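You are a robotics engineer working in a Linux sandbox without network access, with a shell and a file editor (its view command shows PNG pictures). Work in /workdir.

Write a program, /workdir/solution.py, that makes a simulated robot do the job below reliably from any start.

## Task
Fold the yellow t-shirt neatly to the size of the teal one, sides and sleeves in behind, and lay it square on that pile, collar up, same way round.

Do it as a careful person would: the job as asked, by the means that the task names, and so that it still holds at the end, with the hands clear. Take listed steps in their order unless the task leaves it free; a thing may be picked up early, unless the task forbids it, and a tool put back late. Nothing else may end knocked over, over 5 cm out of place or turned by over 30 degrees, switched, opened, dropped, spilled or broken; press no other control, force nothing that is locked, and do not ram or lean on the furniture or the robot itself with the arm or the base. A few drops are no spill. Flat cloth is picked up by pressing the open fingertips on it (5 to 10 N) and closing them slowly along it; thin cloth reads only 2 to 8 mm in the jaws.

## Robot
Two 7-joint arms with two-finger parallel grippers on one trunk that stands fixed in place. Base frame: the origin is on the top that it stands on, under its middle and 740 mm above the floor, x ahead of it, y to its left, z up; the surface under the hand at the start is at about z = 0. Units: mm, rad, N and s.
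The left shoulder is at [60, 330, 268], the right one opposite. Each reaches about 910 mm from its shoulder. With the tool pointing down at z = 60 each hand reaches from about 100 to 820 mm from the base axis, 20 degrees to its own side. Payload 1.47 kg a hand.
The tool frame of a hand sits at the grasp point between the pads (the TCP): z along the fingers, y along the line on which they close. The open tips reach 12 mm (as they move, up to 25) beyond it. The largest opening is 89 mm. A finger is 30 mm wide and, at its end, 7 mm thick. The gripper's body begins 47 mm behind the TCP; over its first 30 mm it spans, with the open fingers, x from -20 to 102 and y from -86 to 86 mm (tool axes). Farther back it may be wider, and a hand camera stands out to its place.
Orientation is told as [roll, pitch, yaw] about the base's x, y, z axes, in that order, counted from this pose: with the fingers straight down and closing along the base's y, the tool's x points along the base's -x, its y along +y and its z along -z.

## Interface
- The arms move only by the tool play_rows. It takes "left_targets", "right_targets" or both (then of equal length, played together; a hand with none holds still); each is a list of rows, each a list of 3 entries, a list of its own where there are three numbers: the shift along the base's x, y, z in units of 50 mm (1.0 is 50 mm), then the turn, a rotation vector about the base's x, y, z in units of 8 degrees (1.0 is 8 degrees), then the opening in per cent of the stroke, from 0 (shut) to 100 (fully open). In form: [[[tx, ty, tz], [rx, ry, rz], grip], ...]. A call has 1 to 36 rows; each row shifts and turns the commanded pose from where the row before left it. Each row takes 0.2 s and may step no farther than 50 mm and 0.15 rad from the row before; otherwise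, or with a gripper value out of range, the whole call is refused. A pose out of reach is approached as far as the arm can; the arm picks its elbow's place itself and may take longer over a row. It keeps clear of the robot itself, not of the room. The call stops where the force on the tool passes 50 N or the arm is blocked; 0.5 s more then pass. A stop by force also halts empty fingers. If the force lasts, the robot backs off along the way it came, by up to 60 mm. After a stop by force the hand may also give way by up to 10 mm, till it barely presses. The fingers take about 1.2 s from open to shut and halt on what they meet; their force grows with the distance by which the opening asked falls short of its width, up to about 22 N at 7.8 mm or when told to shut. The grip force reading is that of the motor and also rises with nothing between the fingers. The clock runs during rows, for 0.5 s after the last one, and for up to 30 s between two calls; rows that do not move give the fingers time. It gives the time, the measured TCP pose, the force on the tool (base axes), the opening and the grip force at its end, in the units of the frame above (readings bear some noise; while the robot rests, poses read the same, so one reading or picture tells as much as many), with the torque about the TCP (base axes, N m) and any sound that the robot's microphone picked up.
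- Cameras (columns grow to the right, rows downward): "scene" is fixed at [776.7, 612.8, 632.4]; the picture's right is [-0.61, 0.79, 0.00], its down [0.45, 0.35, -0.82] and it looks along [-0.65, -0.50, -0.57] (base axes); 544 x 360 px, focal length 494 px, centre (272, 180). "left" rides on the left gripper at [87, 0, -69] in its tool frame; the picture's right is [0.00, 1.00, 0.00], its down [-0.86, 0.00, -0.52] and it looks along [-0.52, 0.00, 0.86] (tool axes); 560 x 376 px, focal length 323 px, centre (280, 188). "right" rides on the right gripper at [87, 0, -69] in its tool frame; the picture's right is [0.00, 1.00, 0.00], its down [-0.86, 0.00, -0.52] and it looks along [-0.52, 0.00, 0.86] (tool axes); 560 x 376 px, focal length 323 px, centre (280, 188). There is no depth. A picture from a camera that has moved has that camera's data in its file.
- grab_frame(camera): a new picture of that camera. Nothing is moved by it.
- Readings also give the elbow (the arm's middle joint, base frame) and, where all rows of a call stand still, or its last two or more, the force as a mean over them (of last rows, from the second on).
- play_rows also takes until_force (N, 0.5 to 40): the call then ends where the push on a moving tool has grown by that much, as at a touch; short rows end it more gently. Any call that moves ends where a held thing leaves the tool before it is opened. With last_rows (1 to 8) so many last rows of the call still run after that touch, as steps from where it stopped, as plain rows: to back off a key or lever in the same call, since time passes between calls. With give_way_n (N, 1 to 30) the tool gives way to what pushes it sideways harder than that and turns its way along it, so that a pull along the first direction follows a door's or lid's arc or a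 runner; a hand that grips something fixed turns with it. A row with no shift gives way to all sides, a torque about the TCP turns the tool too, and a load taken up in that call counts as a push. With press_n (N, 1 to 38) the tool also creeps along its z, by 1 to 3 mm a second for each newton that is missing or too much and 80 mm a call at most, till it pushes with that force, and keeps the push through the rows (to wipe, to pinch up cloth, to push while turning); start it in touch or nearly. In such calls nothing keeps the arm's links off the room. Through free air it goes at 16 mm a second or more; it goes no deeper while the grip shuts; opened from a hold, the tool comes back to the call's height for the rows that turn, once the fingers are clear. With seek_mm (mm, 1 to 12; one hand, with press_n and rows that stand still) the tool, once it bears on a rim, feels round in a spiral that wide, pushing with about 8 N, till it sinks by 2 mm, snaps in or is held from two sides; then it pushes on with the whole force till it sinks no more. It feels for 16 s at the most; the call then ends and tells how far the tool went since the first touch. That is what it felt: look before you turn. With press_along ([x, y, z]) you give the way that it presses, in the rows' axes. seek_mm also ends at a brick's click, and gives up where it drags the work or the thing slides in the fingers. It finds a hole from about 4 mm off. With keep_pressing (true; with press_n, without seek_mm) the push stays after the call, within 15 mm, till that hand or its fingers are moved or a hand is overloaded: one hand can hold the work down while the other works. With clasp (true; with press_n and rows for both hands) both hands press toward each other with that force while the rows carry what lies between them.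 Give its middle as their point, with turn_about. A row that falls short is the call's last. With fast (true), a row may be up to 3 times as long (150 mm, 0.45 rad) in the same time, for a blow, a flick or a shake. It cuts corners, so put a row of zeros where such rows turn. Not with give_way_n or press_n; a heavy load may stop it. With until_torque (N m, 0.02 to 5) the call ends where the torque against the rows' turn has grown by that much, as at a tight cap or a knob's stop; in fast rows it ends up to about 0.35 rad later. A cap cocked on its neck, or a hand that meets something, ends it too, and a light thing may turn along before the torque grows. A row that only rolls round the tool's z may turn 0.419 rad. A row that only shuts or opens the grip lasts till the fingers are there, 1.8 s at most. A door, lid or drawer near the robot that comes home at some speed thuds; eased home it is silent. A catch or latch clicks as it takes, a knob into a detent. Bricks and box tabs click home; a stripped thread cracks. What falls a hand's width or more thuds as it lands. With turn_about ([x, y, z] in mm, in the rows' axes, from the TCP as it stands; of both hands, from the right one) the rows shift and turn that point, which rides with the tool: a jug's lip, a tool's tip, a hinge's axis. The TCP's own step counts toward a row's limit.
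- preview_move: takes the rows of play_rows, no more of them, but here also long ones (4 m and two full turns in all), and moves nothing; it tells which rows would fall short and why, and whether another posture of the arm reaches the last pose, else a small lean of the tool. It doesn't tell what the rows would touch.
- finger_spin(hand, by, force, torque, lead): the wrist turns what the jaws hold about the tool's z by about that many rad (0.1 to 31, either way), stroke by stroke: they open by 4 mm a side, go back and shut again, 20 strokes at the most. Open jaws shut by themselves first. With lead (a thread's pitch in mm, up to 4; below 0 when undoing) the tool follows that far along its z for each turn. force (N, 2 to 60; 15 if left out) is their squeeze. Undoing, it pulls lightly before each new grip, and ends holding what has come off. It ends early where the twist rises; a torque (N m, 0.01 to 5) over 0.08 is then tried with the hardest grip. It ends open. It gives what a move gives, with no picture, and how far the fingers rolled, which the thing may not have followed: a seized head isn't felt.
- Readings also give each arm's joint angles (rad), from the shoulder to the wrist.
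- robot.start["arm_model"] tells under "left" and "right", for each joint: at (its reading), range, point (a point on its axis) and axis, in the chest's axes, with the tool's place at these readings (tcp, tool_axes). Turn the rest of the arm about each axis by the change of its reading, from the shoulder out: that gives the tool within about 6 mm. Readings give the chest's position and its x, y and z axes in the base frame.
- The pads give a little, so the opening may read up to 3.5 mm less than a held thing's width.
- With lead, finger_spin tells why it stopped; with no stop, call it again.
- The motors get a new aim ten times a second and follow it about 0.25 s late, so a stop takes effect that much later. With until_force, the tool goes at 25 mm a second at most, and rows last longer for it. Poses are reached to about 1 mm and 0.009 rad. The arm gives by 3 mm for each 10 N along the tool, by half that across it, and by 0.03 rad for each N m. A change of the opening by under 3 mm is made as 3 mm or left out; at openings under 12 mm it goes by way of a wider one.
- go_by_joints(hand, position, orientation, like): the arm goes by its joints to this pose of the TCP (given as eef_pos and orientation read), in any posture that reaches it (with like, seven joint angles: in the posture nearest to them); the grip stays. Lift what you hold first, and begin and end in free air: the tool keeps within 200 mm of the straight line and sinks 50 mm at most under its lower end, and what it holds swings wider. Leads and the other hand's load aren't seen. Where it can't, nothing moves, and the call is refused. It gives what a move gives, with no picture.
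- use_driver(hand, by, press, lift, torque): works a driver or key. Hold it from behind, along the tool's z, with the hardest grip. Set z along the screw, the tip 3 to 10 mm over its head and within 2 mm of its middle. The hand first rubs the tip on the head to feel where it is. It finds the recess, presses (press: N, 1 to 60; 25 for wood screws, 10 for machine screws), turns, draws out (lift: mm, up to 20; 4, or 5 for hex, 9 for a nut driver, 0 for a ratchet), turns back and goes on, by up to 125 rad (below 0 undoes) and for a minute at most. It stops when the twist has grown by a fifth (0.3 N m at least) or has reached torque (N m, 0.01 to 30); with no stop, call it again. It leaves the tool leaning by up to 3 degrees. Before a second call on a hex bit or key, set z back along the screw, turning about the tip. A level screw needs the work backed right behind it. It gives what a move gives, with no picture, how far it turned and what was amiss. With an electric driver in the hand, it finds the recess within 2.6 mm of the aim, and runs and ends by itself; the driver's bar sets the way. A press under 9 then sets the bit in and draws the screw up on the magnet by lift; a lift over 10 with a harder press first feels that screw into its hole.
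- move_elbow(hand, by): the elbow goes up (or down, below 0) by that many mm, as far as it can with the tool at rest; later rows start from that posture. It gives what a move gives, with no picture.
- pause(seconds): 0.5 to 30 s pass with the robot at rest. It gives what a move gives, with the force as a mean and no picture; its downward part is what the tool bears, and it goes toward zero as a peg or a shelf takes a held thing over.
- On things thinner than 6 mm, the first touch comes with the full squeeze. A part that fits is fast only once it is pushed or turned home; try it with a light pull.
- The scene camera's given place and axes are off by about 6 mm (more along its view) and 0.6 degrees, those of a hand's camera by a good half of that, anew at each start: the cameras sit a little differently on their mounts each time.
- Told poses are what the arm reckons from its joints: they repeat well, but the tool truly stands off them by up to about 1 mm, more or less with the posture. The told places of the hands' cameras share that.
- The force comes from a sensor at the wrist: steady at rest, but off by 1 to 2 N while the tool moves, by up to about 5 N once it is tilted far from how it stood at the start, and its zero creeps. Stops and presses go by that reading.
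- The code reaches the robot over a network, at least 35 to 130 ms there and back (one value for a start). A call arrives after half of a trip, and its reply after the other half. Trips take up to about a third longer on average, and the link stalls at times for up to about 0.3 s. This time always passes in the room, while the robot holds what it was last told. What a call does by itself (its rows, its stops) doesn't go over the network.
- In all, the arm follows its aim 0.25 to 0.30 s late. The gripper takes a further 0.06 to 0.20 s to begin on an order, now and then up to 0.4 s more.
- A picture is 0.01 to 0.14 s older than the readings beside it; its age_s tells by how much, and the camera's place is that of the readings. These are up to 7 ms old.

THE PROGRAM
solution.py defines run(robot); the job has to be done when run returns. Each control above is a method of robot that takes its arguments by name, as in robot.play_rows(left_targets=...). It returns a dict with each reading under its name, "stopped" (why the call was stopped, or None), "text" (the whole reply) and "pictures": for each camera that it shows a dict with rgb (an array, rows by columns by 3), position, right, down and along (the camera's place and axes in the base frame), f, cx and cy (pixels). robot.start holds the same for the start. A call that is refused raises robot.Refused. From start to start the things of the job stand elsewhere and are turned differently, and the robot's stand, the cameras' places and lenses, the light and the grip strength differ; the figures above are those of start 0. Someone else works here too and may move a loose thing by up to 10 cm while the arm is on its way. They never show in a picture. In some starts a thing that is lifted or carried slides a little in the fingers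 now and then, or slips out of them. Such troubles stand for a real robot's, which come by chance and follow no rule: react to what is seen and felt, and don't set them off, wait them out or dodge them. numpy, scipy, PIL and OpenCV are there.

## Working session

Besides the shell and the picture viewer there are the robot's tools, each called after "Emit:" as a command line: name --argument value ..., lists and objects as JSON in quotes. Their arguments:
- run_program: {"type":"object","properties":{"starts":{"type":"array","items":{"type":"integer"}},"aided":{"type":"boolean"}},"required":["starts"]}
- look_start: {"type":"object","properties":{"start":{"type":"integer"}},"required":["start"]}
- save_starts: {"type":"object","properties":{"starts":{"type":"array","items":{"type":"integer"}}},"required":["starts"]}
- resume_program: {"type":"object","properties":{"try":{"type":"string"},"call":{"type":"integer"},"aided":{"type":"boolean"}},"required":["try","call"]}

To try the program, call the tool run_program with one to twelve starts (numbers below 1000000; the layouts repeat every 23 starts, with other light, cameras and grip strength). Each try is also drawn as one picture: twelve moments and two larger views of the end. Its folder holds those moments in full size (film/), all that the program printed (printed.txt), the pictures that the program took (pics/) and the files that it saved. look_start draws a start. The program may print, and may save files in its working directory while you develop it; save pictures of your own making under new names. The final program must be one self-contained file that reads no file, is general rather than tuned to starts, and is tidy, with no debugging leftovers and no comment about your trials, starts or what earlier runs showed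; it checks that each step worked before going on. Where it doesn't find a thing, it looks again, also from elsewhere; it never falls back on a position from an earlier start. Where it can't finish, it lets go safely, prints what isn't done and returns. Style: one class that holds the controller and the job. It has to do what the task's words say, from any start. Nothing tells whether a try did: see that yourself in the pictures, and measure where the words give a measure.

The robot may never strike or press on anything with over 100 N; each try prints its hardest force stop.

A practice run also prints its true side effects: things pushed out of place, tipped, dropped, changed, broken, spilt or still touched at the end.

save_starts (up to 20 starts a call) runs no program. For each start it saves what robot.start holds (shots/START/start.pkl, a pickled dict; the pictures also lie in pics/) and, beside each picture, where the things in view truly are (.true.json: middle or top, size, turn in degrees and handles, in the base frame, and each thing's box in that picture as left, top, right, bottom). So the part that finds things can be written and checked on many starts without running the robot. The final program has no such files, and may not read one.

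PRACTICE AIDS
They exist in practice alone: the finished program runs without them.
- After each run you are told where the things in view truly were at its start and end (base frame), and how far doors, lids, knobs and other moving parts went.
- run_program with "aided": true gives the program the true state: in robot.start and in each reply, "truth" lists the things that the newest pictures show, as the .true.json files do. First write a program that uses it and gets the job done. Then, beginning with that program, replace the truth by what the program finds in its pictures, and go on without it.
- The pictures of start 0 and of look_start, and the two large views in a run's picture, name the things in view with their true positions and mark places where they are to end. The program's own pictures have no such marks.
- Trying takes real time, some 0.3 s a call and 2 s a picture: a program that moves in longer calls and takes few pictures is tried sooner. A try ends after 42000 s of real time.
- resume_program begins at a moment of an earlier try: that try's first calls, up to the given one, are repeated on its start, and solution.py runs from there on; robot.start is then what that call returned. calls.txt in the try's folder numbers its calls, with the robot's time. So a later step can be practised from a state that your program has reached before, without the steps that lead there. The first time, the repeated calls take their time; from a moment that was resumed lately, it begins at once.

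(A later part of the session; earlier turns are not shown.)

```bash
cd /workdir && awk '/NOTE 23 fold/,/NOTE 29/' runs/017_start330/log.txt | cut -c1-250 | grep -v -E "joints |/fly|/park|let_go" | head -90
```

```text
NOTE 23 fold had=[1.0, -1.0] folds=[1.0, -1.0] misfit=19.23 box=[189.43, 433.71] at (292-73j) 37
  #474 [11355|816.9] flip/take/take n=24 L[603, 238, 98] F[0, -1, 0] w39.5/0 R[668, 136, 98] F[0, -1, 0] w39.5/0
  #477 [11385|818.7] flip/take/take n=4 L[598, 238, 35] F[1, 0, 0] w39.5/0 R[665, 135, 36] F[0, -2, 3] w39.9/0
  #478 [11428|820.1] flip/take/take/pinch/press n=4 L[600, 238, 27] F[-1, 0, 5] w39.9/1 R[666, 136, 34] F[-1, -2, 5] w40.2/1
  #479 [11491|822.2] fold_half/flip/take/take/pinch n=7 L[588, 228, 27] F[1, 1, 7] w2.1/28 R[656, 127, 28] F[-1, -1, 6] w0.0/23
NOTE 24 hitch the fingers caught no cloth 
  pile (349+535j) yaw 38 size (185+225j) true None white None found True
NOTE 25 fold had=[1.0, -1.0, 0.0] folds=[1.0, -1.0] misfit=17.39 box=[189.85, 426.64] at (291-77j) 37
  #497 [11680|854.9] flip/take/take n=24 L[594, 228, 99] F[0, 0, 0] w44.8/0 R[664, 132, 98] F[0, -1, 0] w45.1/0
  #500 [11700|856.8] flip/take/take n=4 L[592, 232, 35] F[0, 0, 0] w44.8/0 R[664, 130, 36] F[1, 0, 2] w45.1/0
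  #501 [11734|858.2] flip/take/take/pinch/press n=4 L[593, 232, 26] F[-1, 0, 5] w45.1/1 R[665, 131, 32] F[-1, -2, 4] w45.8/1
  #502 [11800|860.5] fold_half/flip/take/take/pinch n=8 L[580, 221, 27] F[1, 0, 7] w2.8/28 R[654, 123, 28] F[1, -1, 5] w0.0/0
NOTE 26 hitch the fingers caught no cloth 
  pile (349+536j) yaw 39 size (185+225j) true None white None found True
NOTE 27 fold had=[1.0, -1.0, 0.0] folds=[1.0, -1.0] misfit=19.61 box=[190.12, 426.26] at (294-78j) 38
  #521 [11940|894.9] flip/take/take n=24 L[589, 226, 100] F[0, 0, 0] w50.0/0 R[666, 131, 99] F[1, -1, -1] w50.0/0
  #524 [11952|896.7] flip/take/take n=4 L[584, 228, 35] F[0, 0, 0] w50.0/0 R[664, 130, 36] F[0, -1, 2] w50.0/0
  #525 [11970|898.1] flip/take/take/pinch/press n=4 L[585, 227, 26] F[-1, 0, 5] w50.4/1 R[665, 131, 34] F[-1, -2, 4] w50.4/0
  #526 [12018|900.6] fold_half/flip/take/take/pinch n=9 L[571, 215, 28] F[2, 1, 6] w3.8/10 R[651, 120, 29] F[1, 0, 7] w2.4/13
  took {'left': ((-2+4j), 542, 34), 'right': ((-1-2j), 773, 34)}
  #527 [12212|904.7] step/fold_half/flip n=17 L[301, 10, 40] F[0, 0, 1] w3.5/10 R[373, -97, 37] F[0, -1, 0] w2.4/13
  #529 [12267|906.5] flip/release/release n=2 L[300, 10, 40] F[0, 0, 0] w29.7/0 R[374, -97, 38] F[0, -1, 0] w29.7/0
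  #530 [12305|908.3] flip/release/release n=5 L[264, -18, 114] F[0, 0, 0] w29.7/0 R[337, -125, 113] F[0, -1, -1] w29.7/0
  pile (350+536j) yaw 38 size (185+225j) true None white None found True
NOTE 28 fold had=[1.0, -1.0, 0.0] folds=[1.0, -1.0, 0.0] misfit=12.36 box=[185.0, 221.01] at (291-84j) 38
  legs (350+536j)/38 -> (280+180j)/-60 cost 23 via left (280+180j)/-60 0.4s
  legs (350+536j)/38 -> (340+260j)/-90 cost 29 via left (343+301j)/38 0.4s
  legs (350+536j)/38 -> (400+280j)/-100 cost 29 via left (384+303j)/38 0.4s
  legs (350+536j)/38 -> (320+220j)/-70 cost 24 via left (320+220j)/-70 0.3s
  legs (350+536j)/38 -> (340+260j)/-90 cost 29 via left (343+301j)/38 0.3s
  #543 [12380|933.9] move_pile/slide/drag_pile n=7 L[350, 535, 114] F[0, 0, 0] w88.9/0 R[258, -568, 324] F[0, 0, 0] w88.9/0
  #544 [12383|935.1] move_pile/slide/drag_pile n=3 L[350, 535, 57] F[0, 0, 0] w88.9/0
  #545 [12390|936.6] place_pile/move_pile/slide/drag_pile/press n=4 L[350, 536, 48] F[-3, -3, 15] w89.2/1
  #546 [12408|939.4] move_pile/slide/drag_pile n=11 L[347, 303, 46] F[1, 8, 18] w89.9/2
  #547 [12413|940.4] move_pile/slide/drag_pile n=2 L[342, 300, 113] F[0, 0, 0] w88.9/0 STOP stopped in row 2 (left hand): the held thing left the tool; the commanded pose is now the measured one
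  #548 [12416|941.2] drag_pile n=1 L[347, 304, 125] F[0, 0, 0] w88.9/0
  pile (346+306j) yaw 38 size (185+225j) true None white None found True
  legs (346+306j)/38 -> (340+260j)/-90 cost 18 via left (340+260j)/-90 0.4s
  #556 [12450|951.5] move_pile/slide/drag_pile n=10 L[345, 306, 114] F[0, 0, 0] w88.9/0 R[259, -568, 324] F[0, 0, 0] w88.9/0
  #557 [12453|952.5] k/place_pile/move_pile/slide/drag_pile/raise_elbow n=0 
  #558 [12456|953.8] move_pile/slide/drag_pile n=3 L[346, 306, 58] F[0, 0, 0] w88.9/0
  #559 [12464|955.2] place_pile/move_pile/slide/drag_pile/press n=4 L[347, 306, 48] F[-3, 0, 14] w89.2/0
  #560 [12494|960.1] move_pile/slide/drag_pile n=21 L[344, 259, 47] F[2, -1, 17] w89.6/1
  #561 [12504|961.9] move_pile/slide/drag_pile n=2 L[339, 260, 115] F[0, 0, 0] w88.9/0
Traceback (most recent call last):
  File "solution.py", line 1733, in run
    job.run()
    ~~~~~~~^^
  File "solution.py", line 1515, in run
    if self.step():
       ~~~~~~~~~^^
  File "solution.py", line 1502, in step
    self.stack()
    ~~~~~~~~~~^^
  File "solution.py", line 1400, in stack
    self.place_pile(self.stacking_cost, spare)
    ~~~~~~~~~~~~~~~^^^^^^^^^^^^^^^^^^^^^^^^^^^
  File "solution.py", line 1328, in place_pile
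    self.move_pile(places.pick(k), lambda: cost_of(self.pile) < cost_of(places.pick(k)) + spare)
    ~~~~~~~~~~~~~~^^^^^^^^^^^^^^^^^^^^^^^^^^^^^^^^^^^^^^^^^^^^^^^^^^^^^^^^^^^^^^^^^^^^^^^^^^^^^^
  File "solution.py", line 1309, in move_pile
    if self.slide(hand, via):
       ~~~~~~~~~~^^^^^^^^^^^
  File "solution.py", line 1299, in slide
    self.find_pile()
    ~~~~~~~~~~~~~~^^
  File "solution.py", line 1660, in find_pile
    found = super().find_pile()
  File "solution.py", line 593, in find_pile
    if self.pile and self.measure_pile(self.pile.origin):
                     ~~~~~~~~~~~~~~~~~^^^^^^^^^^^^^^^^^^
  File "solution.py", line 583, in measure_pile
    top = self.top_shirt(at)
  File "solution.py", line 1670, in top_shirt
    top = super().top_shirt(at)
  File "solution.py", line 563, in top_shirt
    self.fly({hand: self.lookout(hand, at, 330.0, back)})
    ~~~~~~~~^^^^^^^^^^^^^^^^^^^^^^^^^^^^^^^^^^^^^^^^^^^^^
  File "solution.py", line 418, in fly
    self.move(paths)
    ~~~~~~~~~^^^^^^^
  File "solution.py", line 1602, in move
    raise TimeoutError
TimeoutError

NOTE 29 end 
```

```bash
cd /workdir && for a in "341 16 19" "342 7 10" "338 13 17" "328 6 8"; do set -- $a; echo "=== $a"; awk "/NOTE $2 /,/NOTE $3 /" runs/017_start$1/log.txt | cut -c1-250 | grep -v -E "joints |top_shirt|look/fly|/park" | head -40; done
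```

```text
=== 341 16 19
NOTE 16 spread score=1128.0 hems=[1.0, 1.0] sleeves=[0.0, 1.0] front=0.0 misfit=11.28 ends=[(264.39+155.57j), (216.59-124.17j)] at (626-21j) 175
  #425 [11733|758.8] flip/take/take n=23 L[236, 174, 99] F[0, 0, 0] w33.5/0 R[537, 175, 100] F[0, 0, 0] w42.0/0
  #428 [11782|761.8] flip/take/take n=5 L[235, 178, 30] F[0, 0, 0] w33.5/0 R[533, 173, 30] F[0, -1, 2] w42.4/0
  #429 [11814|763.1] flip/take/take/pinch/press n=4 L[235, 177, 27] F[-2, 0, 8] w34.0/1 R[534, 174, 29] F[-1, -2, 7] w42.8/2
  #430 [11855|765.3] fold_side/flip/take/take/pinch n=8 L[234, 166, 27] F[1, 2, 6] w0.0/21 R[532, 158, 29] F[0, 1, 7] w3.6/26
NOTE 17 hitch the fingers caught no cloth 
  #431 [11903|768.3] let_go/let_go n=3 L[234, 166, 28] F[0, 0, 0] w45.2/0 R[531, 158, 30] F[0, 0, 1] w44.8/0
  #432 [11919|769.5] let_go/let_go n=3 L[234, 166, 28] F[1, 0, 0] w45.2/0 R[531, 158, 30] F[0, 0, 1] w44.8/0
  pile (356-578j) yaw 80 size (188+229j) true None white None found True
NOTE 18 fold had=[1.0] folds=[] misfit=74.21 box=[432.71, 432.01] at (626-23j) 174
NOTE 19 spread score=1100.0 hems=[1.0, 1.0] sleeves=[0.0, 1.0] front=0.0 misfit=19.6 ends=[] at (625-19j) 175
=== 342 7 10
NOTE 7 spread score=1136.0 hems=[1.0, 1.0] sleeves=[1.0, 1.0] front=0.0 misfit=11.36 ends=[(265.34+155.84j), (216.2-123.55j)] at (632-11j) 175
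  #211 [6063|381.6] flip/take/take n=24 L[244, 175, 99] F[0, 0, 0] w34.0/0 R[544, 201, 98] F[0, 0, 0] w41.6/0
  #214 [6166|384.4] flip/take/take n=4 L[245, 182, 30] F[-1, 0, 0] w34.0/0 R[542, 202, 30] F[0, -1, 0] w41.6/0
  #215 [6256|385.9] flip/take/take/pinch/press n=4 L[247, 181, 26] F[-2, 0, 7] w34.5/0 R[544, 203, 29] F[0, -2, 7] w42.1/1
  #216 [6370|388.1] fold_side/flip/take/take/pinch n=8 L[245, 168, 27] F[-2, 2, 11] w0.0/23 R[542, 188, 28] F[1, 1, 6] w2.8/4
NOTE 8 hitch the fingers caught no cloth 
  #217 [6441|390.7] let_go/let_go n=3 L[246, 168, 27] F[-1, 0, 0] w45.3/0 R[542, 188, 30] F[0, 0, 3] w44.9/0
  #218 [6466|391.9] let_go/let_go n=3 L[246, 168, 27] F[-1, 0, 0] w45.3/0 R[542, 188, 30] F[0, 0, 3] w44.9/0
  pile (319-572j) yaw 70 size (182+223j) true None white None found True
NOTE 9 fold had=[1.0] folds=[] misfit=83.29 box=[445.47, 441.27] at (637-11j) 175
NOTE 10 spread score=1064.0 hems=[1.0, 1.0] sleeves=[0.0, 1.0] front=0.0 misfit=16.34 ends=[] at (636-5j) 176
=== 338 13 17
NOTE 13 pile low=[-10.76, -9.13] high=[13.82, 9.81] printed=(-0.84+57.21j) size=(213.4+241.41j) turn=4.52 fill=0.88 flaw=24.58 at (424+267j) -2
  #345 [10401|546.5] survey/survey/fly n=16 L[328, 206, 501] F[0, -2, 0] w88.5/0 R[328, -204, 501] F[1, 0, 0] w88.9/0
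  #349 [10413|550.7] survey/survey/fly n=16 L[299, 551, 499] F[1, -1, 1] w88.5/0 R[300, -552, 500] F[1, -1, 0] w88.9/0
  #353 [10423|554.0] survey/survey/fly n=13 L[556, 203, 498] F[0, -1, 0] w88.5/0 R[556, -204, 498] F[1, -1, 1] w88.9/0
  edges [(-45, 538.0), (45, 874.0), (135, 286.0)]
  pile (424+267j) yaw 88 size (189+228j) true None white None found False
NOTE 14 spread score=-1776.0 hems=[0.0, 0.0] sleeves=[0.0, 0.0] front=0.0 misfit=inf ends=[] at (386-69j) 90
  #373 [10484|577.0] draw_out/take/take n=15 L[540, 180, 141] F[0, 0, 0] w49.5/0 R[260, -568, 324] F[0, 0, 0] w88.9/0
  #375 [10503|578.4] draw_out/take/take n=4 L[535, 177, 86] F[0, -1, 0] w49.5/0
  #376 [10539|579.8] draw_out/take/take/pinch/press n=4 L[536, 177, 75] F[0, -1, 2] w49.5/0
  #377 [10579|581.1] draw_out/take/take/pinch/press n=4 L[536, 176, 72] F[0, -1, 5] w49.9/1
  #378 [10658|583.5] <genexpr>/draw_out/take/take/pinch n=9 L[521, 190, 74] F[2, -2, 6] w0.4/1
NOTE 15 hitch the fingers caught no cloth 
  #379 [10765|586.5] let_go/let_go n=3 L[521, 190, 76] F[1, -2, 1] w44.9/0 R[260, -568, 324] F[0, 0, 0] w45.2/0
  #380 [10806|587.7] let_go/let_go n=3 L[521, 190, 76] F[1, -2, 2] w44.9/0 R[260, -568, 324] F[0, 0, 0] w45.2/0
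  #394 [10888|604.0] survey/survey/fly n=16 L[329, 204, 501] F[0, -1, 0] w88.9/0 R[329, -205, 501] F[0, 0, 0] w88.9/0
  #398 [10900|607.9] survey/survey/fly n=16 L[301, 550, 499] F[1, -1, 0] w88.9/0 R[300, -551, 500] F[0, -1, 0] w88.9/0
  #402 [10911|611.8] survey/survey/fly n=16 L[554, 203, 499] F[0, -1, 0] w88.9/0 R[555, -203, 498] F[1, 0, 1] w88.9/0
  edges [(-45, 538.0), (45, 874.0), (135, 286.0)]
  pile (424+267j) yaw 88 size (189+228j) true None white None found False
NOTE 16 spread score=-1792.0 hems=[0.0, 0.0] sleeves=[0.0, 0.0] front=0.0 misfit=inf ends=[] at (383-69j) 90
  #421 [10964|629.1] draw_out/take/take n=14 L[539, 191, 142] F[0, 0, 0] w49.5/0 R[259, -567, 324] F[0, 0, 0] w88.9/0
  #423 [10991|631.3] draw_out/take/take n=4 L[536, 184, 86] F[0, 0, 0] w49.5/0
  #424 [11017|632.6] draw_out/take/take/pinch/press n=4 L[536, 184, 76] F[0, -1, 1] w49.5/0
  #425 [11045|634.0] draw_out/take/take/pinch/press n=4 L[537, 184, 72] F[0, -1, 6] w49.9/0
  #426 [11112|636.3] <genexpr>/draw_out/take/take/pinch n=9 L[522, 196, 74] F[2, -2, 6] w3.1/28
  took {'left': ((1-4j), 504, 34)}
  #427 [11300|642.3] open_out/<genexpr>/draw_out n=27 L[147, -84, 608] F[0, -1, -1] w2.3/28
  #429 [11457|646.9] open_out/<genexpr>/draw_out n=20 L[660, 92, 35] F[-1, 0, 3] w2.3/28
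  #431 [11506|648.5] draw_out/release/release n=2 L[659, 92, 34] F[1, -1, 2] w30.4/0
  #432 [11536|649.8] draw_out/release/release n=4 L[678, 99, 108] F[0, 0, 0] w30.4/0
  pile (423+269j) yaw 90 size (189+228j) true None white None found True
  legs (423+269j)/90 -> (480+580j)/60 cost 16 via left (480+580j)/60 0.3s
  legs (423+269j)/90 -> (460+620j)/40 cost 19 via left (460+620j)/40 0.3s
  legs (423+269j)/90 -> (420+580j)/50 cost 17 via left (420+580j)/50 0.3s
  legs (423+269j)/90 -> (520+560j)/40 cost 18 via left (520+560j)/40 0.3s
  legs (423+269j)/90 -> (480+580j)/60 cost 16 via left (480+580j)/60 0.3s
  #443 [11591|665.4] move_pile/slide/drag_pile n=12 L[423, 270, 113] F[0, 0, 0] w88.9/0 R[259, -567, 324] F[0, 0, 0] w88.9/0
  #444 [11593|666.3] p/place_pile/move_pile/slide/drag_pile/raise_elbow n=0 
  #445 [11597|667.6] move_pile/slide/drag_pile n=3 L[423, 270, 58] F[0, -1, 0] w88.9/0
=== 328 6 8
NOTE 6 spread score=864.0 hems=[1.0, 1.0] sleeves=[1.0, 1.0] front=1.0 misfit=79.62 ends=[(150.08+546.87j), (149.54+83.17j)] at (21+312j) -2
  plan span 282 cost 134 at (150+0j) way 180 side 1 swap False
  #149 [5244|253.5] lay_out/take/take n=22 L[462, 444, 99] F[0, 0, 1] w49.9/0 R[442, 147, 100] F[0, 0, 0] w49.9/0
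  #152 [5269|256.1] lay_out/take/take n=4 L[466, 437, 35] F[0, 0, 0] w49.9/0 R[441, 140, 35] F[0, 0, 0] w49.9/0
  #153 [5308|257.5] lay_out/take/take/pinch/press n=4 L[467, 437, 25] F[-1, 0, 4] w50.4/1 R[441, 141, 25] F[-1, 0, 5] w50.4/1
  #154 [5364|258.9] lay_out/take/take/pinch/press n=4 L[468, 437, 25] F[-2, 0, 7] w50.9/1 R[440, 142, 24] F[-2, 0, 7] w50.9/2
  #155 [5467|261.4] lay_out/lay_out/take/take/pinch n=9 L[452, 424, 27] F[2, 0, 5] w2.9/6 R[429, 157, 27] F[1, -2, 7] w3.1/9
  took {'left': ((-1-8j), 423, 34), 'right': ((6-5j), 610, 34)}
  #156 [5905|269.2] lay_by_hem/lay_out/lay_out n=36 L[294, 140, 83] F[0, 0, 0] w2.9/6 R[294, -141, 81] F[0, 1, 0] w2.9/9
  #157 [6130|272.1] lay_by_hem/lay_out/lay_out n=6 L[147, 140, 28] F[0, 0, 2] w2.9/6 R[148, -140, 27] F[1, 0, 3] w2.9/9
  #159 [6252|273.8] lay_out/release/release n=2 L[147, 140, 28] F[0, 0, 1] w30.0/0 R[147, -142, 27] F[0, 0, 3] w30.0/0
  #160 [6349|275.2] lay_out/release/release n=5 L[132, 140, 29] F[-1, 0, 1] w30.0/0 R[146, -141, 27] F[0, 0, 4] w30.0/0 TEXT time: 275.2 left_eef_pos: [132.1, 140.0, 29.1] left_orientation: [0.0, -0.007, 0.786] left_contact_force: [-0.6, -0.1, 0.8] l
NOTE 7 hitch the left hand fell short 
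  #161 [6428|276.9] let_go/let_go n=3 L[132, 141, 29] F[0, 0, 0] w44.9/0 R[146, -141, 26] F[-1, 0, 1] w44.9/0
  #162 [6462|278.1] let_go/let_go n=3 L[132, 141, 29] F[0, 0, 1] w44.9/0 R[146, -141, 26] F[-1, 0, 1] w44.9/0
  pile (224+779j) yaw 116 size (191+228j) true None white None found True
NOTE 8 spread score=760.0 hems=[1.0, 1.0] sleeves=[0.0, 0.0] front=0.0 misfit=7.24 ends=[(147.24+140.3j), (148.55-140.39j)] at (582+9j) -179
```

```bash
cd /workdir && python3 - <<'E'
import cv2,numpy as np
ims=[cv2.imread(f'runs/017_start{s}/note{n:02d}.png') for s,n in [(341,16),(341,18),(341,20),(342,7),(342,9),(342,11)]]
ims=[cv2.resize(i,None,fx=.8,fy=.8,interpolation=cv2.INTER_AREA) for i in ims]
cv2.imwrite('/tmp/s.png',np.vstack([np.hstack(ims[:3]),np.hstack(ims[3:])]))
E
sed -n 775,800p main.py
```

```text
        """Press the open tips on the table and sweep the outer finger up to the inner one."""
        for _ in range(3):
            self.press(grasps, self.PINCH_PRESS)
            rows, count = {}, int(max(self.gap[h] for h in grasps) / 8) + 1
            for hand, grasp in grasps.items():
                gaps = np.linspace(self.gap[hand], 0, count + 1)
                sweep = max(gaps[0] - FINGER, 0) / 2 / count
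                rises = np.diff(np.interp(gaps, *TIP_BY_GAP)) - sweep * short(along(self.pose(hand).lean, grasp.out))
                rows[hand] = [row(gap, np.r_[xy(-grasp.out * sweep), rise]) for gap, rise in zip(gaps[1:], rises)]
                rows[hand] += [row(0.0)] * 2
            try:
                self.play(rows, press_n=self.PINCH_PRESS)
            except Hitch:
                self.gap.update({h: self.state[h + "_gripper_width"] for h in grasps})
                continue
            self.holding |= set(grasps)
            if min(self.state[h + "_gripper_width"] for h in grasps) > 0.7:
                return
            break
        raise Hitch("the fingers caught no cloth")

    def release(self, tabs):
        """Open the jaws and stroke each pinched-up tab flat, the way and length given."""
        self.holding -= set(tabs)
        self.move({h: [Pose(lean=self.pose(h).lean, gap=30.0)] for h in tabs}, dwell=1)
        self.move({h: [self.raised(h, self.pose(h).height + rise, tab) for rise in (3, HOVER)]
```

View /tmp/s.png

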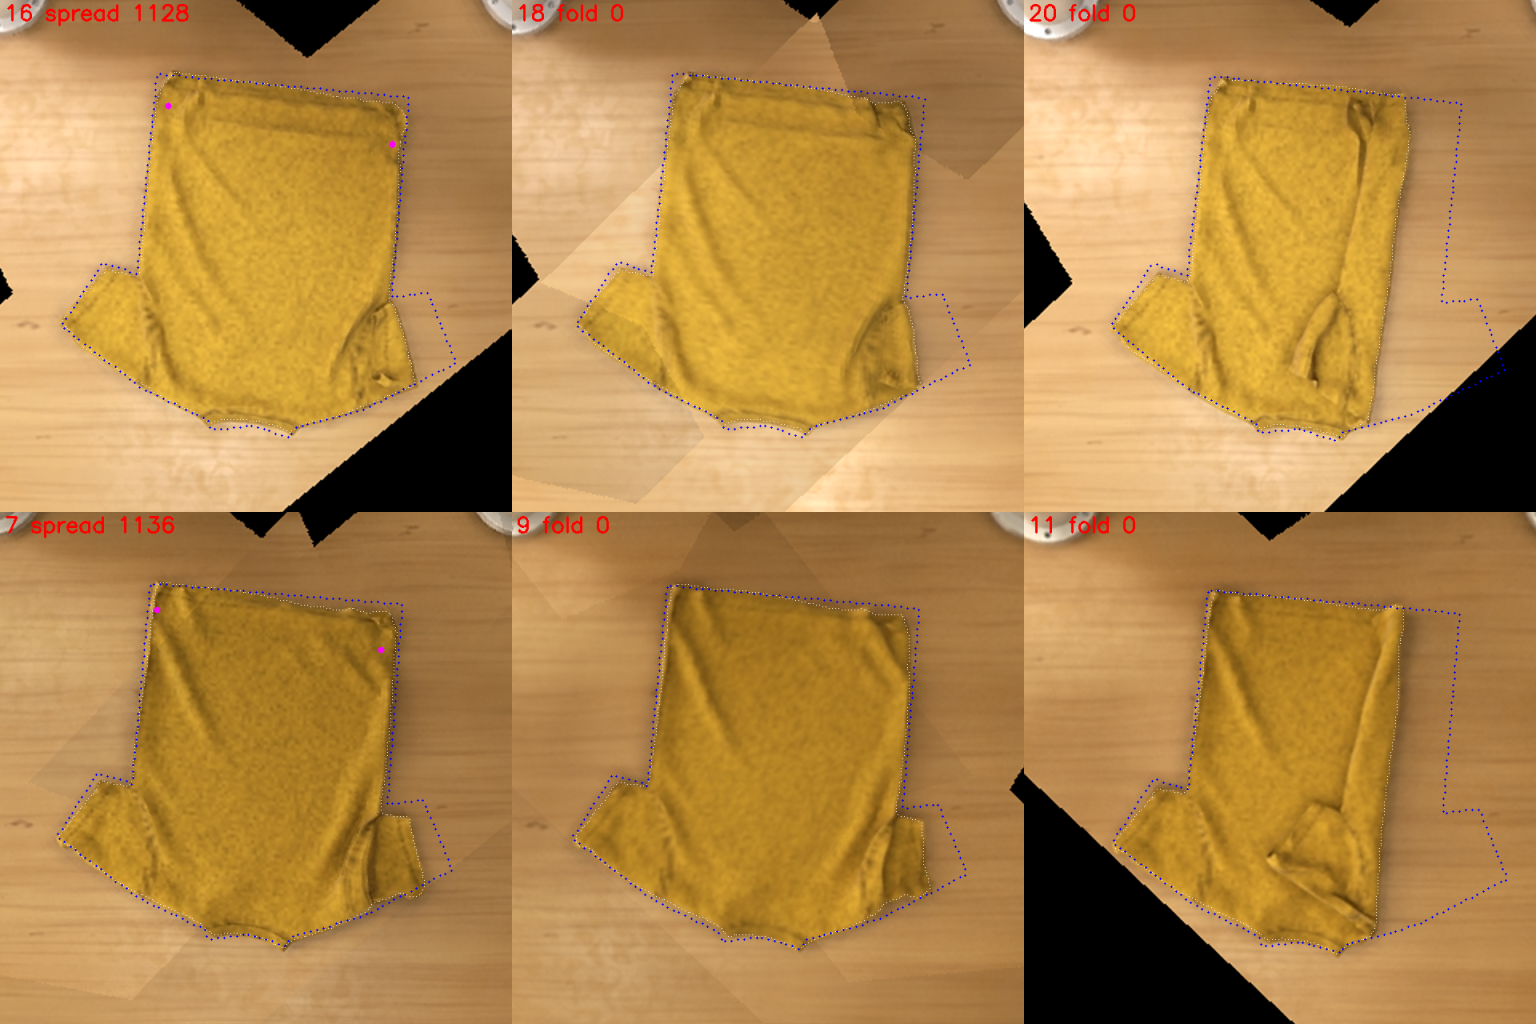

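```bash
cd /workdir && cat > /tmp/seq.py <<'E'
import cv2,numpy as np,sys
run,s=sys.argv[1:3]; ns=eval(sys.argv[3])
ims=[cv2.resize(cv2.imread(f'/workdir/runs/{run}_start{s}/note{n:02d}.png'),(400,400),interpolation=cv2.INTER_AREA) for n in ns]
ims+=[ims[0]*0]*(-len(ims)%4)
cv2.imwrite('/tmp/s.png',np.vstack([np.hstack(ims[i:i+4]) for i in range(0,len(ims),4)]))
E
python3 /tmp/seq.py 017 341 "range(4,16)"; grep -E "NOTE|plan span|took" runs/017_start341/log.txt | sed -n 6,45p | cut -c1-130
```

```text
  took {'right': ((4-7j), 396, 34)}
NOTE 4 drawn score=469.4 ends=[(359.89+295.3j), (369.61-174j)]
  plan span 439 cost 0 at (570+0j) way -0 side -1 swap False
  took {'left': ((-3+5j), 302, 34), 'right': ((-0-6j), 347, 34)}
NOTE 5 spread score=448.0 hems=[1.0, 1.0] sleeves=[1.0, 0.0] front=0.0 misfit=135.38 ends=[(570.93+227.86j), (570.6-227.6j)] at (7
  plan span 282 cost 24 at (240-15j) way -170 side 1 swap False
  took {'left': ((2+4j), 489, 34), 'right': ((1-8j), 540, 34)}
NOTE 6 spread score=228.0 hems=[0.0, 0.0] sleeves=[0.0, 0.0] front=0.0 misfit=inf ends=[(216.64+126.7j), (264.01-151.74j)] at (159
  plan span 380 cost 5 at (585+60j) way 20 side -1 swap False
  took {'left': ((5+4j), 247, 34), 'right': ((-8+2j), 700, 34)}
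NOTE 7 spread score=512.0 hems=[1.0, 1.0] sleeves=[0.0, 1.0] front=0.0 misfit=118.8 ends=[(518.25+244.43j), (651.24-124.09j)] at (
  plan span 282 cost 25 at (240+15j) way 170 side 1 swap False
  took {'left': ((5+5j), 469, 34), 'right': ((3-4j), 486, 34)}
NOTE 8 spread score=364.0 hems=[1.0, 1.0] sleeves=[0.0, 0.0] front=0.0 misfit=67.11 ends=[(262.37+153.12j), (215.81-125.94j)] at (
  plan span 282 cost 21 at (240+15j) way 170 side 1 swap False
  took {'left': ((-2+1j), 250, 34), 'right': ((-3-3j), 237, 34)}
NOTE 9 spread score=308.0 hems=[0.0, 0.0] sleeves=[0.0, 0.0] front=0.0 misfit=inf ends=[(263.86+154.1j), (214.57-124.47j)] at (646
  plan span 367 cost 4 at (585+60j) way 20 side -1 swap False
  took {'left': ((5+2j), 255, 34), 'right': ((-5-6j), 653, 34)}
NOTE 10 spread score=508.0 hems=[1.0, 1.0] sleeves=[0.0, 1.0] front=0.0 misfit=98.87 ends=[(519.09+239.91j), (649.33-120.11j)] at 
  plan span 282 cost 24 at (240+15j) way 170 side 1 swap False
  took {'left': ((5+5j), 472, 34), 'right': ((3-4j), 478, 34)}
NOTE 11 spread score=344.0 hems=[1.0, 1.0] sleeves=[0.0, 0.0] front=0.0 misfit=65.98 ends=[(262.22+153.39j), (216.54-125.76j)] at 
  took {'left': ((4+1j), 258, 34)}
NOTE 12 drawn score=458.44 ends=[(497.33+297.56j), (403.59-151.2j)]
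  took {'right': ((6-5j), 387, 34)}
NOTE 13 drawn score=484.32 ends=[(353.47+282.84j), (359.7-201.43j)]
  plan span 454 cost 0 at (570+0j) way -0 side -1 swap False
  took {'left': ((-2+4j), 297, 34), 'right': ((-3-3j), 326, 34)}
NOTE 14 spread score=828.0 hems=[1.0, 1.0] sleeves=[1.0, 1.0] front=1.0 misfit=103.86 ends=[(570.29+235.01j), (570.02-234.85j)] at
  plan span 282 cost 42 at (315-120j) way -110 side 1 swap True
  took {'left': ((-7+4j), 260, 34), 'right': ((6-3j), 268, 34)}
NOTE 15 spread score=1160.0 hems=[1.0, 1.0] sleeves=[1.0, 1.0] front=1.0 misfit=8.82 ends=[(181.69-71.44j), (446.2-168.5j)] at (45
  plan span 282 cost 28 at (240+15j) way 170 side 1 swap False
  took {'left': ((-7-2j), 647, 34), 'right': ((8+1j), 280, 34)}
NOTE 16 spread score=1128.0 hems=[1.0, 1.0] sleeves=[0.0, 1.0] front=0.0 misfit=11.28 ends=[(264.39+155.57j), (216.59-124.17j)] at
NOTE 17 hitch the fingers caught no cloth 
NOTE 18 fold had=[1.0] folds=[] misfit=74.21 box=[432.71, 432.01] at (626-23j) 174
NOTE 19 spread score=1100.0 hems=[1.0, 1.0] sleeves=[0.0, 1.0] front=0.0 misfit=19.6 ends=[] at (625-19j) 175
  took {'left': ((4+2j), 248, 25), 'right': ((-4+2j), 691, 33)}
```

View /tmp/s.png

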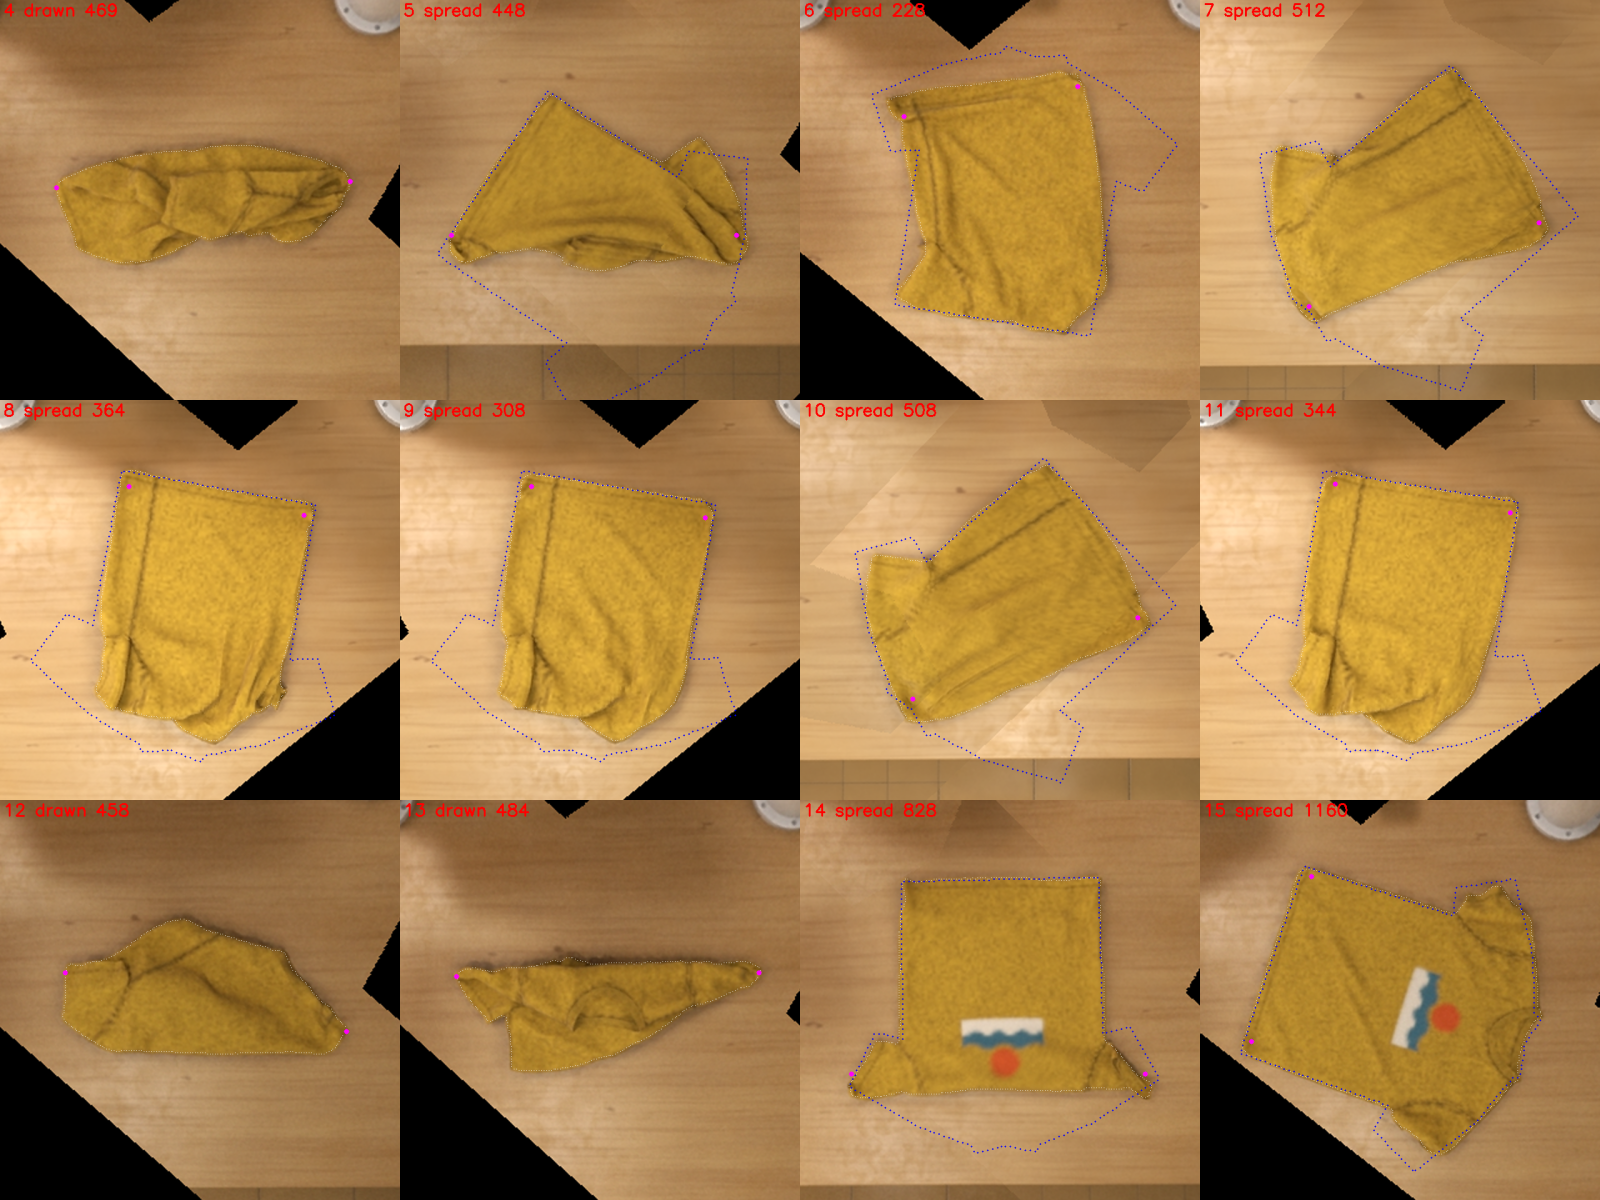

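```bash
cd /workdir && for d in runs/015_start*; do echo "== $d"; grep -E "^TRUTH|NOTE [0-9]+ pile|NOTE [0-9]+ fold had=\[1.0, -1.0(, 0.0)?\]" $d/log.txt | cut -c1-260 | sed -n '1,4p;$p'; done 2>/dev/null | head -90
```

```text
== runs/015_start299
TRUTH corners [(-86-105j), (102-89j), (81+112j), (-99+114j)] own [((53-66j), 46.0), ((-69-39j), 57.0), ((23-25j), 60.0), ((-44-35j), 53.0)] neck (13-108j) 43.0 top 76.0 open 0.3
NOTE 14 pile low=[-8.2, -5.57] high=[6.44, 5.05] printed=(8.79+51.19j) size=(199.75+237.86j) turn=-0.0 fill=0.88 at (397+291j) 0
TRUTH corners [(-89-105j), (100-90j), (81+111j), (-99+115j)] own [((52-66j), 45.0), ((-71-39j), 56.0), ((22-26j), 60.0), ((-45-34j), 53.0)] neck (11-109j) 43.0 top 76.0 open 0.3
TRUTH corners [(-89-106j), (101-91j), (81+110j), (-99+115j)] own [((52-67j), 45.0), ((-70-39j), 56.0), ((21-27j), 60.0), ((-45-35j), 53.0)] neck (11-110j) 43.0 top 76.0 open 0.3
TRUTH corners [(-89-106j), (101-91j), (81+110j), (-99+115j)] own [((52-67j), 45.0), ((-70-39j), 56.0), ((21-27j), 60.0), ((-45-35j), 53.0)] neck (11-110j) 43.0 top 76.0 open 0.3
== runs/015_start300
TRUTH corners [(-97-100j), (99-94j), (85+118j), (-96+110j)] own [((63-57j), 56.0), ((-72-65j), 46.0), ((27-12j), 66.0), ((3-35j), 46.0)] neck (-0-114j) 43.0 top 75.0 open 0.32
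NOTE 19 pile low=[-3.65, -8.82] high=[7.16, 2.82] printed=(5.65+50.93j) size=(202.31+238.18j) turn=1.48 fill=0.92 at (430-223j) 0
TRUTH corners [(-96-100j), (100-94j), (87+119j), (-96+111j)] own [((63-57j), 55.0), ((-71-65j), 46.0), ((27-11j), 65.0), ((3-34j), 46.0)] neck (1-114j) 43.0 top 74.0 open 0.32
TRUTH corners [(-96-100j), (100-94j), (87+119j), (-96+111j)] own [((63-57j), 55.0), ((-71-65j), 46.0), ((27-11j), 65.0), ((3-34j), 46.0)] neck (1-114j) 43.0 top 74.0 open 0.32
== runs/015_start301
TRUTH corners [(-101+103j), (-86-111j), (81-108j), (89+104j)] own [((57-67j), 52.0), ((-60-72j), 49.0), ((28-10j), 70.0), ((57-34j), 52.0)] neck (-8-116j) 43.0 top 76.0 open 0.3
NOTE 11 pile low=[-11.21, -4.86] high=[3.84, -2.33] printed=(-12.08+46.64j) size=(201.16+226.13j) turn=1.83 fill=0.92 at (446+208j) -13
TRUTH corners [(9+95j), (47-116j), (214-94j), (198+117j)] own [((185-56j), 52.0), ((69-74j), 49.0), ((150-1j), 70.0), ((181-22j), 52.0)] neck (127-112j) 42.0 top 76.0 open 0.3
TRUTH corners [(-280+160j), (-450+28j), (-352-109j), (-173+3j)] own [((-333-65j), 52.0), ((-404+28j), 48.0), ((-300-10j), 70.0), ((-304-47j), 52.0)] neck (-410-40j) 42.0 top 76.0 open 0.31
TRUTH corners [(-87-114j), (82-109j), (89+105j), (-101+101j)] own [((56-67j), 51.0), ((-61-74j), 48.0), ((29-10j), 69.0), ((57-33j), 51.0)] neck (-9-116j) 43.0 top 76.0 open 0.3
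== runs/015_start303
TRUTH corners [(-88+108j), (-85-101j), (103-89j), (98+115j)] own [((74-64j), 51.0), ((-41-72j), 49.0), ((-39-20j), 50.0), ((55-9j), 47.0)] neck (4-105j) 43.0 top 75.0 open 0.31
NOTE 10 pile low=[-0.84, 0.23] high=[10.84, 5.1] printed=(-2.87+56.49j) size=(198.34+231.49j) turn=0.88 fill=0.93 at (459-222j) 0
TRUTH corners [(-88+108j), (-87-101j), (102-90j), (99+115j)] own [((73-64j), 51.0), ((-40-72j), 49.0), ((-39-19j), 50.0), ((54-9j), 47.0)] neck (4-106j) 43.0 top 75.0 open 0.31
TRUTH corners [(-85-99j), (102-90j), (98+118j), (-89+110j)] own [((72-62j), 51.0), ((-40-71j), 49.0), ((-39-18j), 50.0), ((54-8j), 47.0)] neck (4-105j) 43.0 top 75.0 open 0.31
TRUTH corners [(-75-44j), (-3+151j), (-181+211j), (-254+15j)] own [((-92-9j), 50.0), ((-202+26j), 48.0), ((-180+75j), 50.0), ((-91+49j), 47.0)] neck (-173-22j) 43.0 top 75.0 open 0.31
== runs/015_start306
TRUTH corners [(84+113j), (-97+120j), (-70-116j), (105-86j)] own [((60-49j), 50.0), ((-47-42j), 49.0), ((-53-32j), 62.0), ((25-9j), 57.0)] neck (-2-109j) 43.0 top 78.0 open 0.31
NOTE 10 pile low=[-5.87, -6.98] high=[9.65, 10.62] printed=(-2.72+49.27j) size=(194.39+246.88j) turn=2.5 fill=0.91 at (362+340j) -173
TRUTH corners [(83+113j), (-98+121j), (-71-117j), (103-86j)] own [((59-48j), 50.0), ((-48-42j), 49.0), ((-54-31j), 62.0), ((24-8j), 57.0)] neck (-3-110j) 43.0 top 78.0 open 0.3
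TRUTH corners [(102-89j), (84+114j), (-99+121j), (-73-117j)] own [((59-48j), 50.0), ((-49-41j), 49.0), ((-55-31j), 61.0), ((23-8j), 58.0)] neck (-5-111j) 43.0 top 78.0 open 0.3
TRUTH corners [(102-90j), (84+112j), (-101+119j), (-72-119j)] own [((59-50j), 49.0), ((-49-43j), 49.0), ((-55-34j), 61.0), ((23-10j), 58.0)] neck (-5-113j) 43.0 top 78.0 open 0.31
== runs/015_start308
TRUTH corners [(-61-98j), (105-72j), (90+118j), (-94+111j)] own [((63-69j), 52.0), ((-57-58j), 54.0), ((6-29j), 56.0), ((-3+2j), 46.0)] neck (8-92j) 43.0 top 76.0 open 0.29
NOTE 11 pile low=[-6.01, 6.83] high=[10.01, 3.17] printed=(4.32+62.92j) size=(200.65+218.55j) turn=2.28 fill=0.89 at (439+242j) 0
TRUTH corners [(-61-98j), (105-73j), (90+118j), (-94+112j)] own [((63-69j), 52.0), ((-57-58j), 54.0), ((5-28j), 55.0), ((-3+2j), 46.0)] neck (8-93j) 43.0 top 75.0 open 0.29
TRUTH corners [(-44-114j), (103-73j), (89+119j), (-95+110j)] own [((62-69j), 51.0), ((-56-59j), 53.0), ((5-29j), 55.0), ((-3+2j), 46.0)] neck (7-93j) 43.0 top 75.0 open 0.29
TRUTH corners [(-100-64j), (105-74j), (90+118j), (-95+110j)] own [((63-69j), 50.0), ((-57-58j), 53.0), ((6-30j), 55.0), ((-2+2j), 46.0)] neck (8-94j) 43.0 top 76.0 open 0.28
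== runs/015_start310
TRUTH corners [(-90-113j), (104-101j), (100+91j), (-90+89j)] own [((45-98j), 52.0), ((-42-113j), 53.0), ((44-14j), 60.0), ((-6-22j), 54.0)] neck (1-107j) 53.0 top 76.0 open 0.28
NOTE 15 pile low=[-0.24, -10.92] high=[7.14, -27.75] printed=(4.37+46.95j) size=(192+208.67j) turn=-0.0 fill=0.74 at (375+255j) 0
TRUTH corners [(102-102j), (97+92j), (-92+89j), (-92-113j)] own [((44-100j), 50.0), ((-44-114j), 52.0), ((43-15j), 58.0), ((-8-24j), 55.0)] neck -109j 53.0 top 75.0 open 0.28
TRUTH corners [(102-102j), (97+92j), (-92+89j), (-92-113j)] own [((44-100j), 50.0), ((-44-114j), 52.0), ((43-15j), 58.0), ((-8-24j), 55.0)] neck -109j 53.0 top 75.0 open 0.28
== runs/015_start312
TRUTH corners [(-102-80j), (99-87j), (93+112j), (-89+122j)] own [((41-54j), 49.0), ((-54-54j), 48.0), ((7-42j), 50.0), ((58-3j), 52.0)] neck (-0-106j) 43.0 top 74.0 open 0.31
NOTE 11 pile low=[-11.58, -4.84] high=[7.43, 8.32] printed=(4.1+58.34j) size=(205.6+242j) turn=0.89 fill=0.9 at (465+226j) -1
TRUTH corners [(40-114j), (240-101j), (214+97j), (31+89j)] own [((179-74j), 49.0), ((85-84j), 48.0), ((145-64j), 50.0), ((191-21j), 52.0)] neck (144-130j) 43.0 top 74.0 open 0.31
TRUTH corners [(7-50j), (186-138j), (263+49j), (100+131j)] own [((147-83j), 49.0), ((62-46j), 48.0), ((122-59j), 49.0), ((185-43j), 52.0)] neck (89-114j) 43.0 top 74.0 open 0.31
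TRUTH corners [(-157+191j), (21+281j), (-47+451j), (-237+376j)] own [((-153+258j), 49.0), ((-193+344j), 48.0), ((-156+294j), 49.0), ((-99+264j), 52.0)] neck (-217+272j) 43.0 top 74.0 open 0.31
== runs/015_start313
TRUTH corners [(114-86j), (122+84j), (-75+121j), (-93-72j)] own [((63-57j), 47.0), ((-32-65j), 45.0), ((-25-34j), 63.0), ((18-2j), 53.0)] neck (3-85j) 43.0 top 76.0 open 0.3
NOTE 11 pile low=[-5.0, 9.07] high=[24.15, 3.78] printed=(18.91+64.11j) size=(220.32+225.96j) turn=-4.52 fill=0.85 at (400+220j) -10
TRUTH corners [(104-91j), (118+97j), (-78+120j), (-97-72j)] own [((61-56j), 47.0), ((-35-64j), 45.0), ((-29-34j), 63.0), ((15-4j), 53.0)] neck (4-87j) 43.0 top 75.0 open 0.3
TRUTH corners [(104-91j), (118+97j), (-78+120j), (-97-72j)] own [((61-56j), 47.0), ((-35-64j), 45.0), ((-29-34j), 63.0), ((15-4j), 53.0)] neck (4-87j) 43.0 top 75.0 open 0.3
== runs/015_start316
TRUTH corners [(83+107j), (-101+106j), (-71-131j), (92-98j)] own [((56-59j), 54.0), ((-62-41j), 60.0), ((-58-19j), 50.0), ((-16-50j), 48.0)] neck (-16-120j) 42.0 top 78.0 open 0.32
NOTE 10 pile low=[-11.7, -10.0] high=[2.19, 3.7] printed=(-13.14+45.12j) size=(197.77+239.38j) turn=1.38 fill=0.93 at (341+281j) -179
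TRUTH corners [(82+107j), (-102+107j), (-72-130j), (91-97j)] own [((55-59j), 54.0), ((-63-40j), 60.0), ((-59-18j), 51.0), ((-18-49j), 48.0)] neck (-17-120j) 40.0 top 78.0 open 0.32
TRUTH corners [(21+135j), (-143+49j), (-8-147j), (123-43j)] own [((75-24j), 55.0), ((-39-63j), 60.0), ((-47-41j), 50.0), ((5-50j), 48.0)] neck (37-114j) 39.0 top 78.0 open 0.31
TRUTH corners [(306-74j), (169+22j), (29-129j), (158-262j)] own [((165-30j), 55.0), ((236-126j), 60.0), ((218-142j), 50.0), ((210-90j), 48.0)] neck (261-42j) 35.0 top 78.0 open 0.31
== runs/015_start318
== runs/015_start321
TRUTH corners [(-82-106j), (104-80j), (84+119j), (-98+106j)] own [((71-69j), 51.0), ((-39-67j), 43.0), ((7-31j), 65.0), ((14-37j), 50.0)] neck (9-104j) 43.0 top 76.0 open 0.29
NOTE 19 pile low=[-3.03, -1.67] high=[11.03, 4.1] printed=(-5.21+54.74j) size=(193.96+223.93j) turn=5.02 fill=0.93 at (372-240j) 0
TRUTH corners [(-83-108j), (104-78j), (83+121j), (-100+105j)] own [((70-67j), 49.0), ((-40-67j), 43.0), ((7-31j), 64.0), ((13-36j), 49.0)] neck (9-104j) 43.0 top 75.0 open 0.3
TRUTH corners [(-84-107j), (103-80j), (84+120j), (-99+107j)] own [((69-68j), 49.0), ((-40-67j), 43.0), ((6-31j), 64.0), ((13-35j), 49.0)] neck (7-104j) 43.0 top 75.0 open 0.3
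TRUTH corners [(-82-107j), (104-78j), (83+121j), (-100+105j)] own [((70-67j), 49.0), ((-39-67j), 43.0), ((7-31j), 64.0), ((14-36j), 49.0)] neck (9-104j) 43.0 top 75.0 open 0.3
```

```bash
cd /workdir && python3 - <<'E'
import cv2,numpy as np
ims=[]
for s in (325,327,328,332,337,340,342,343):
    im=cv2.imread(f'runs/017_start{s}/film.png'); 
    ims.append(im)
print(ims[0].shape)
E
```

```text
(1000, 1280, 3)
```

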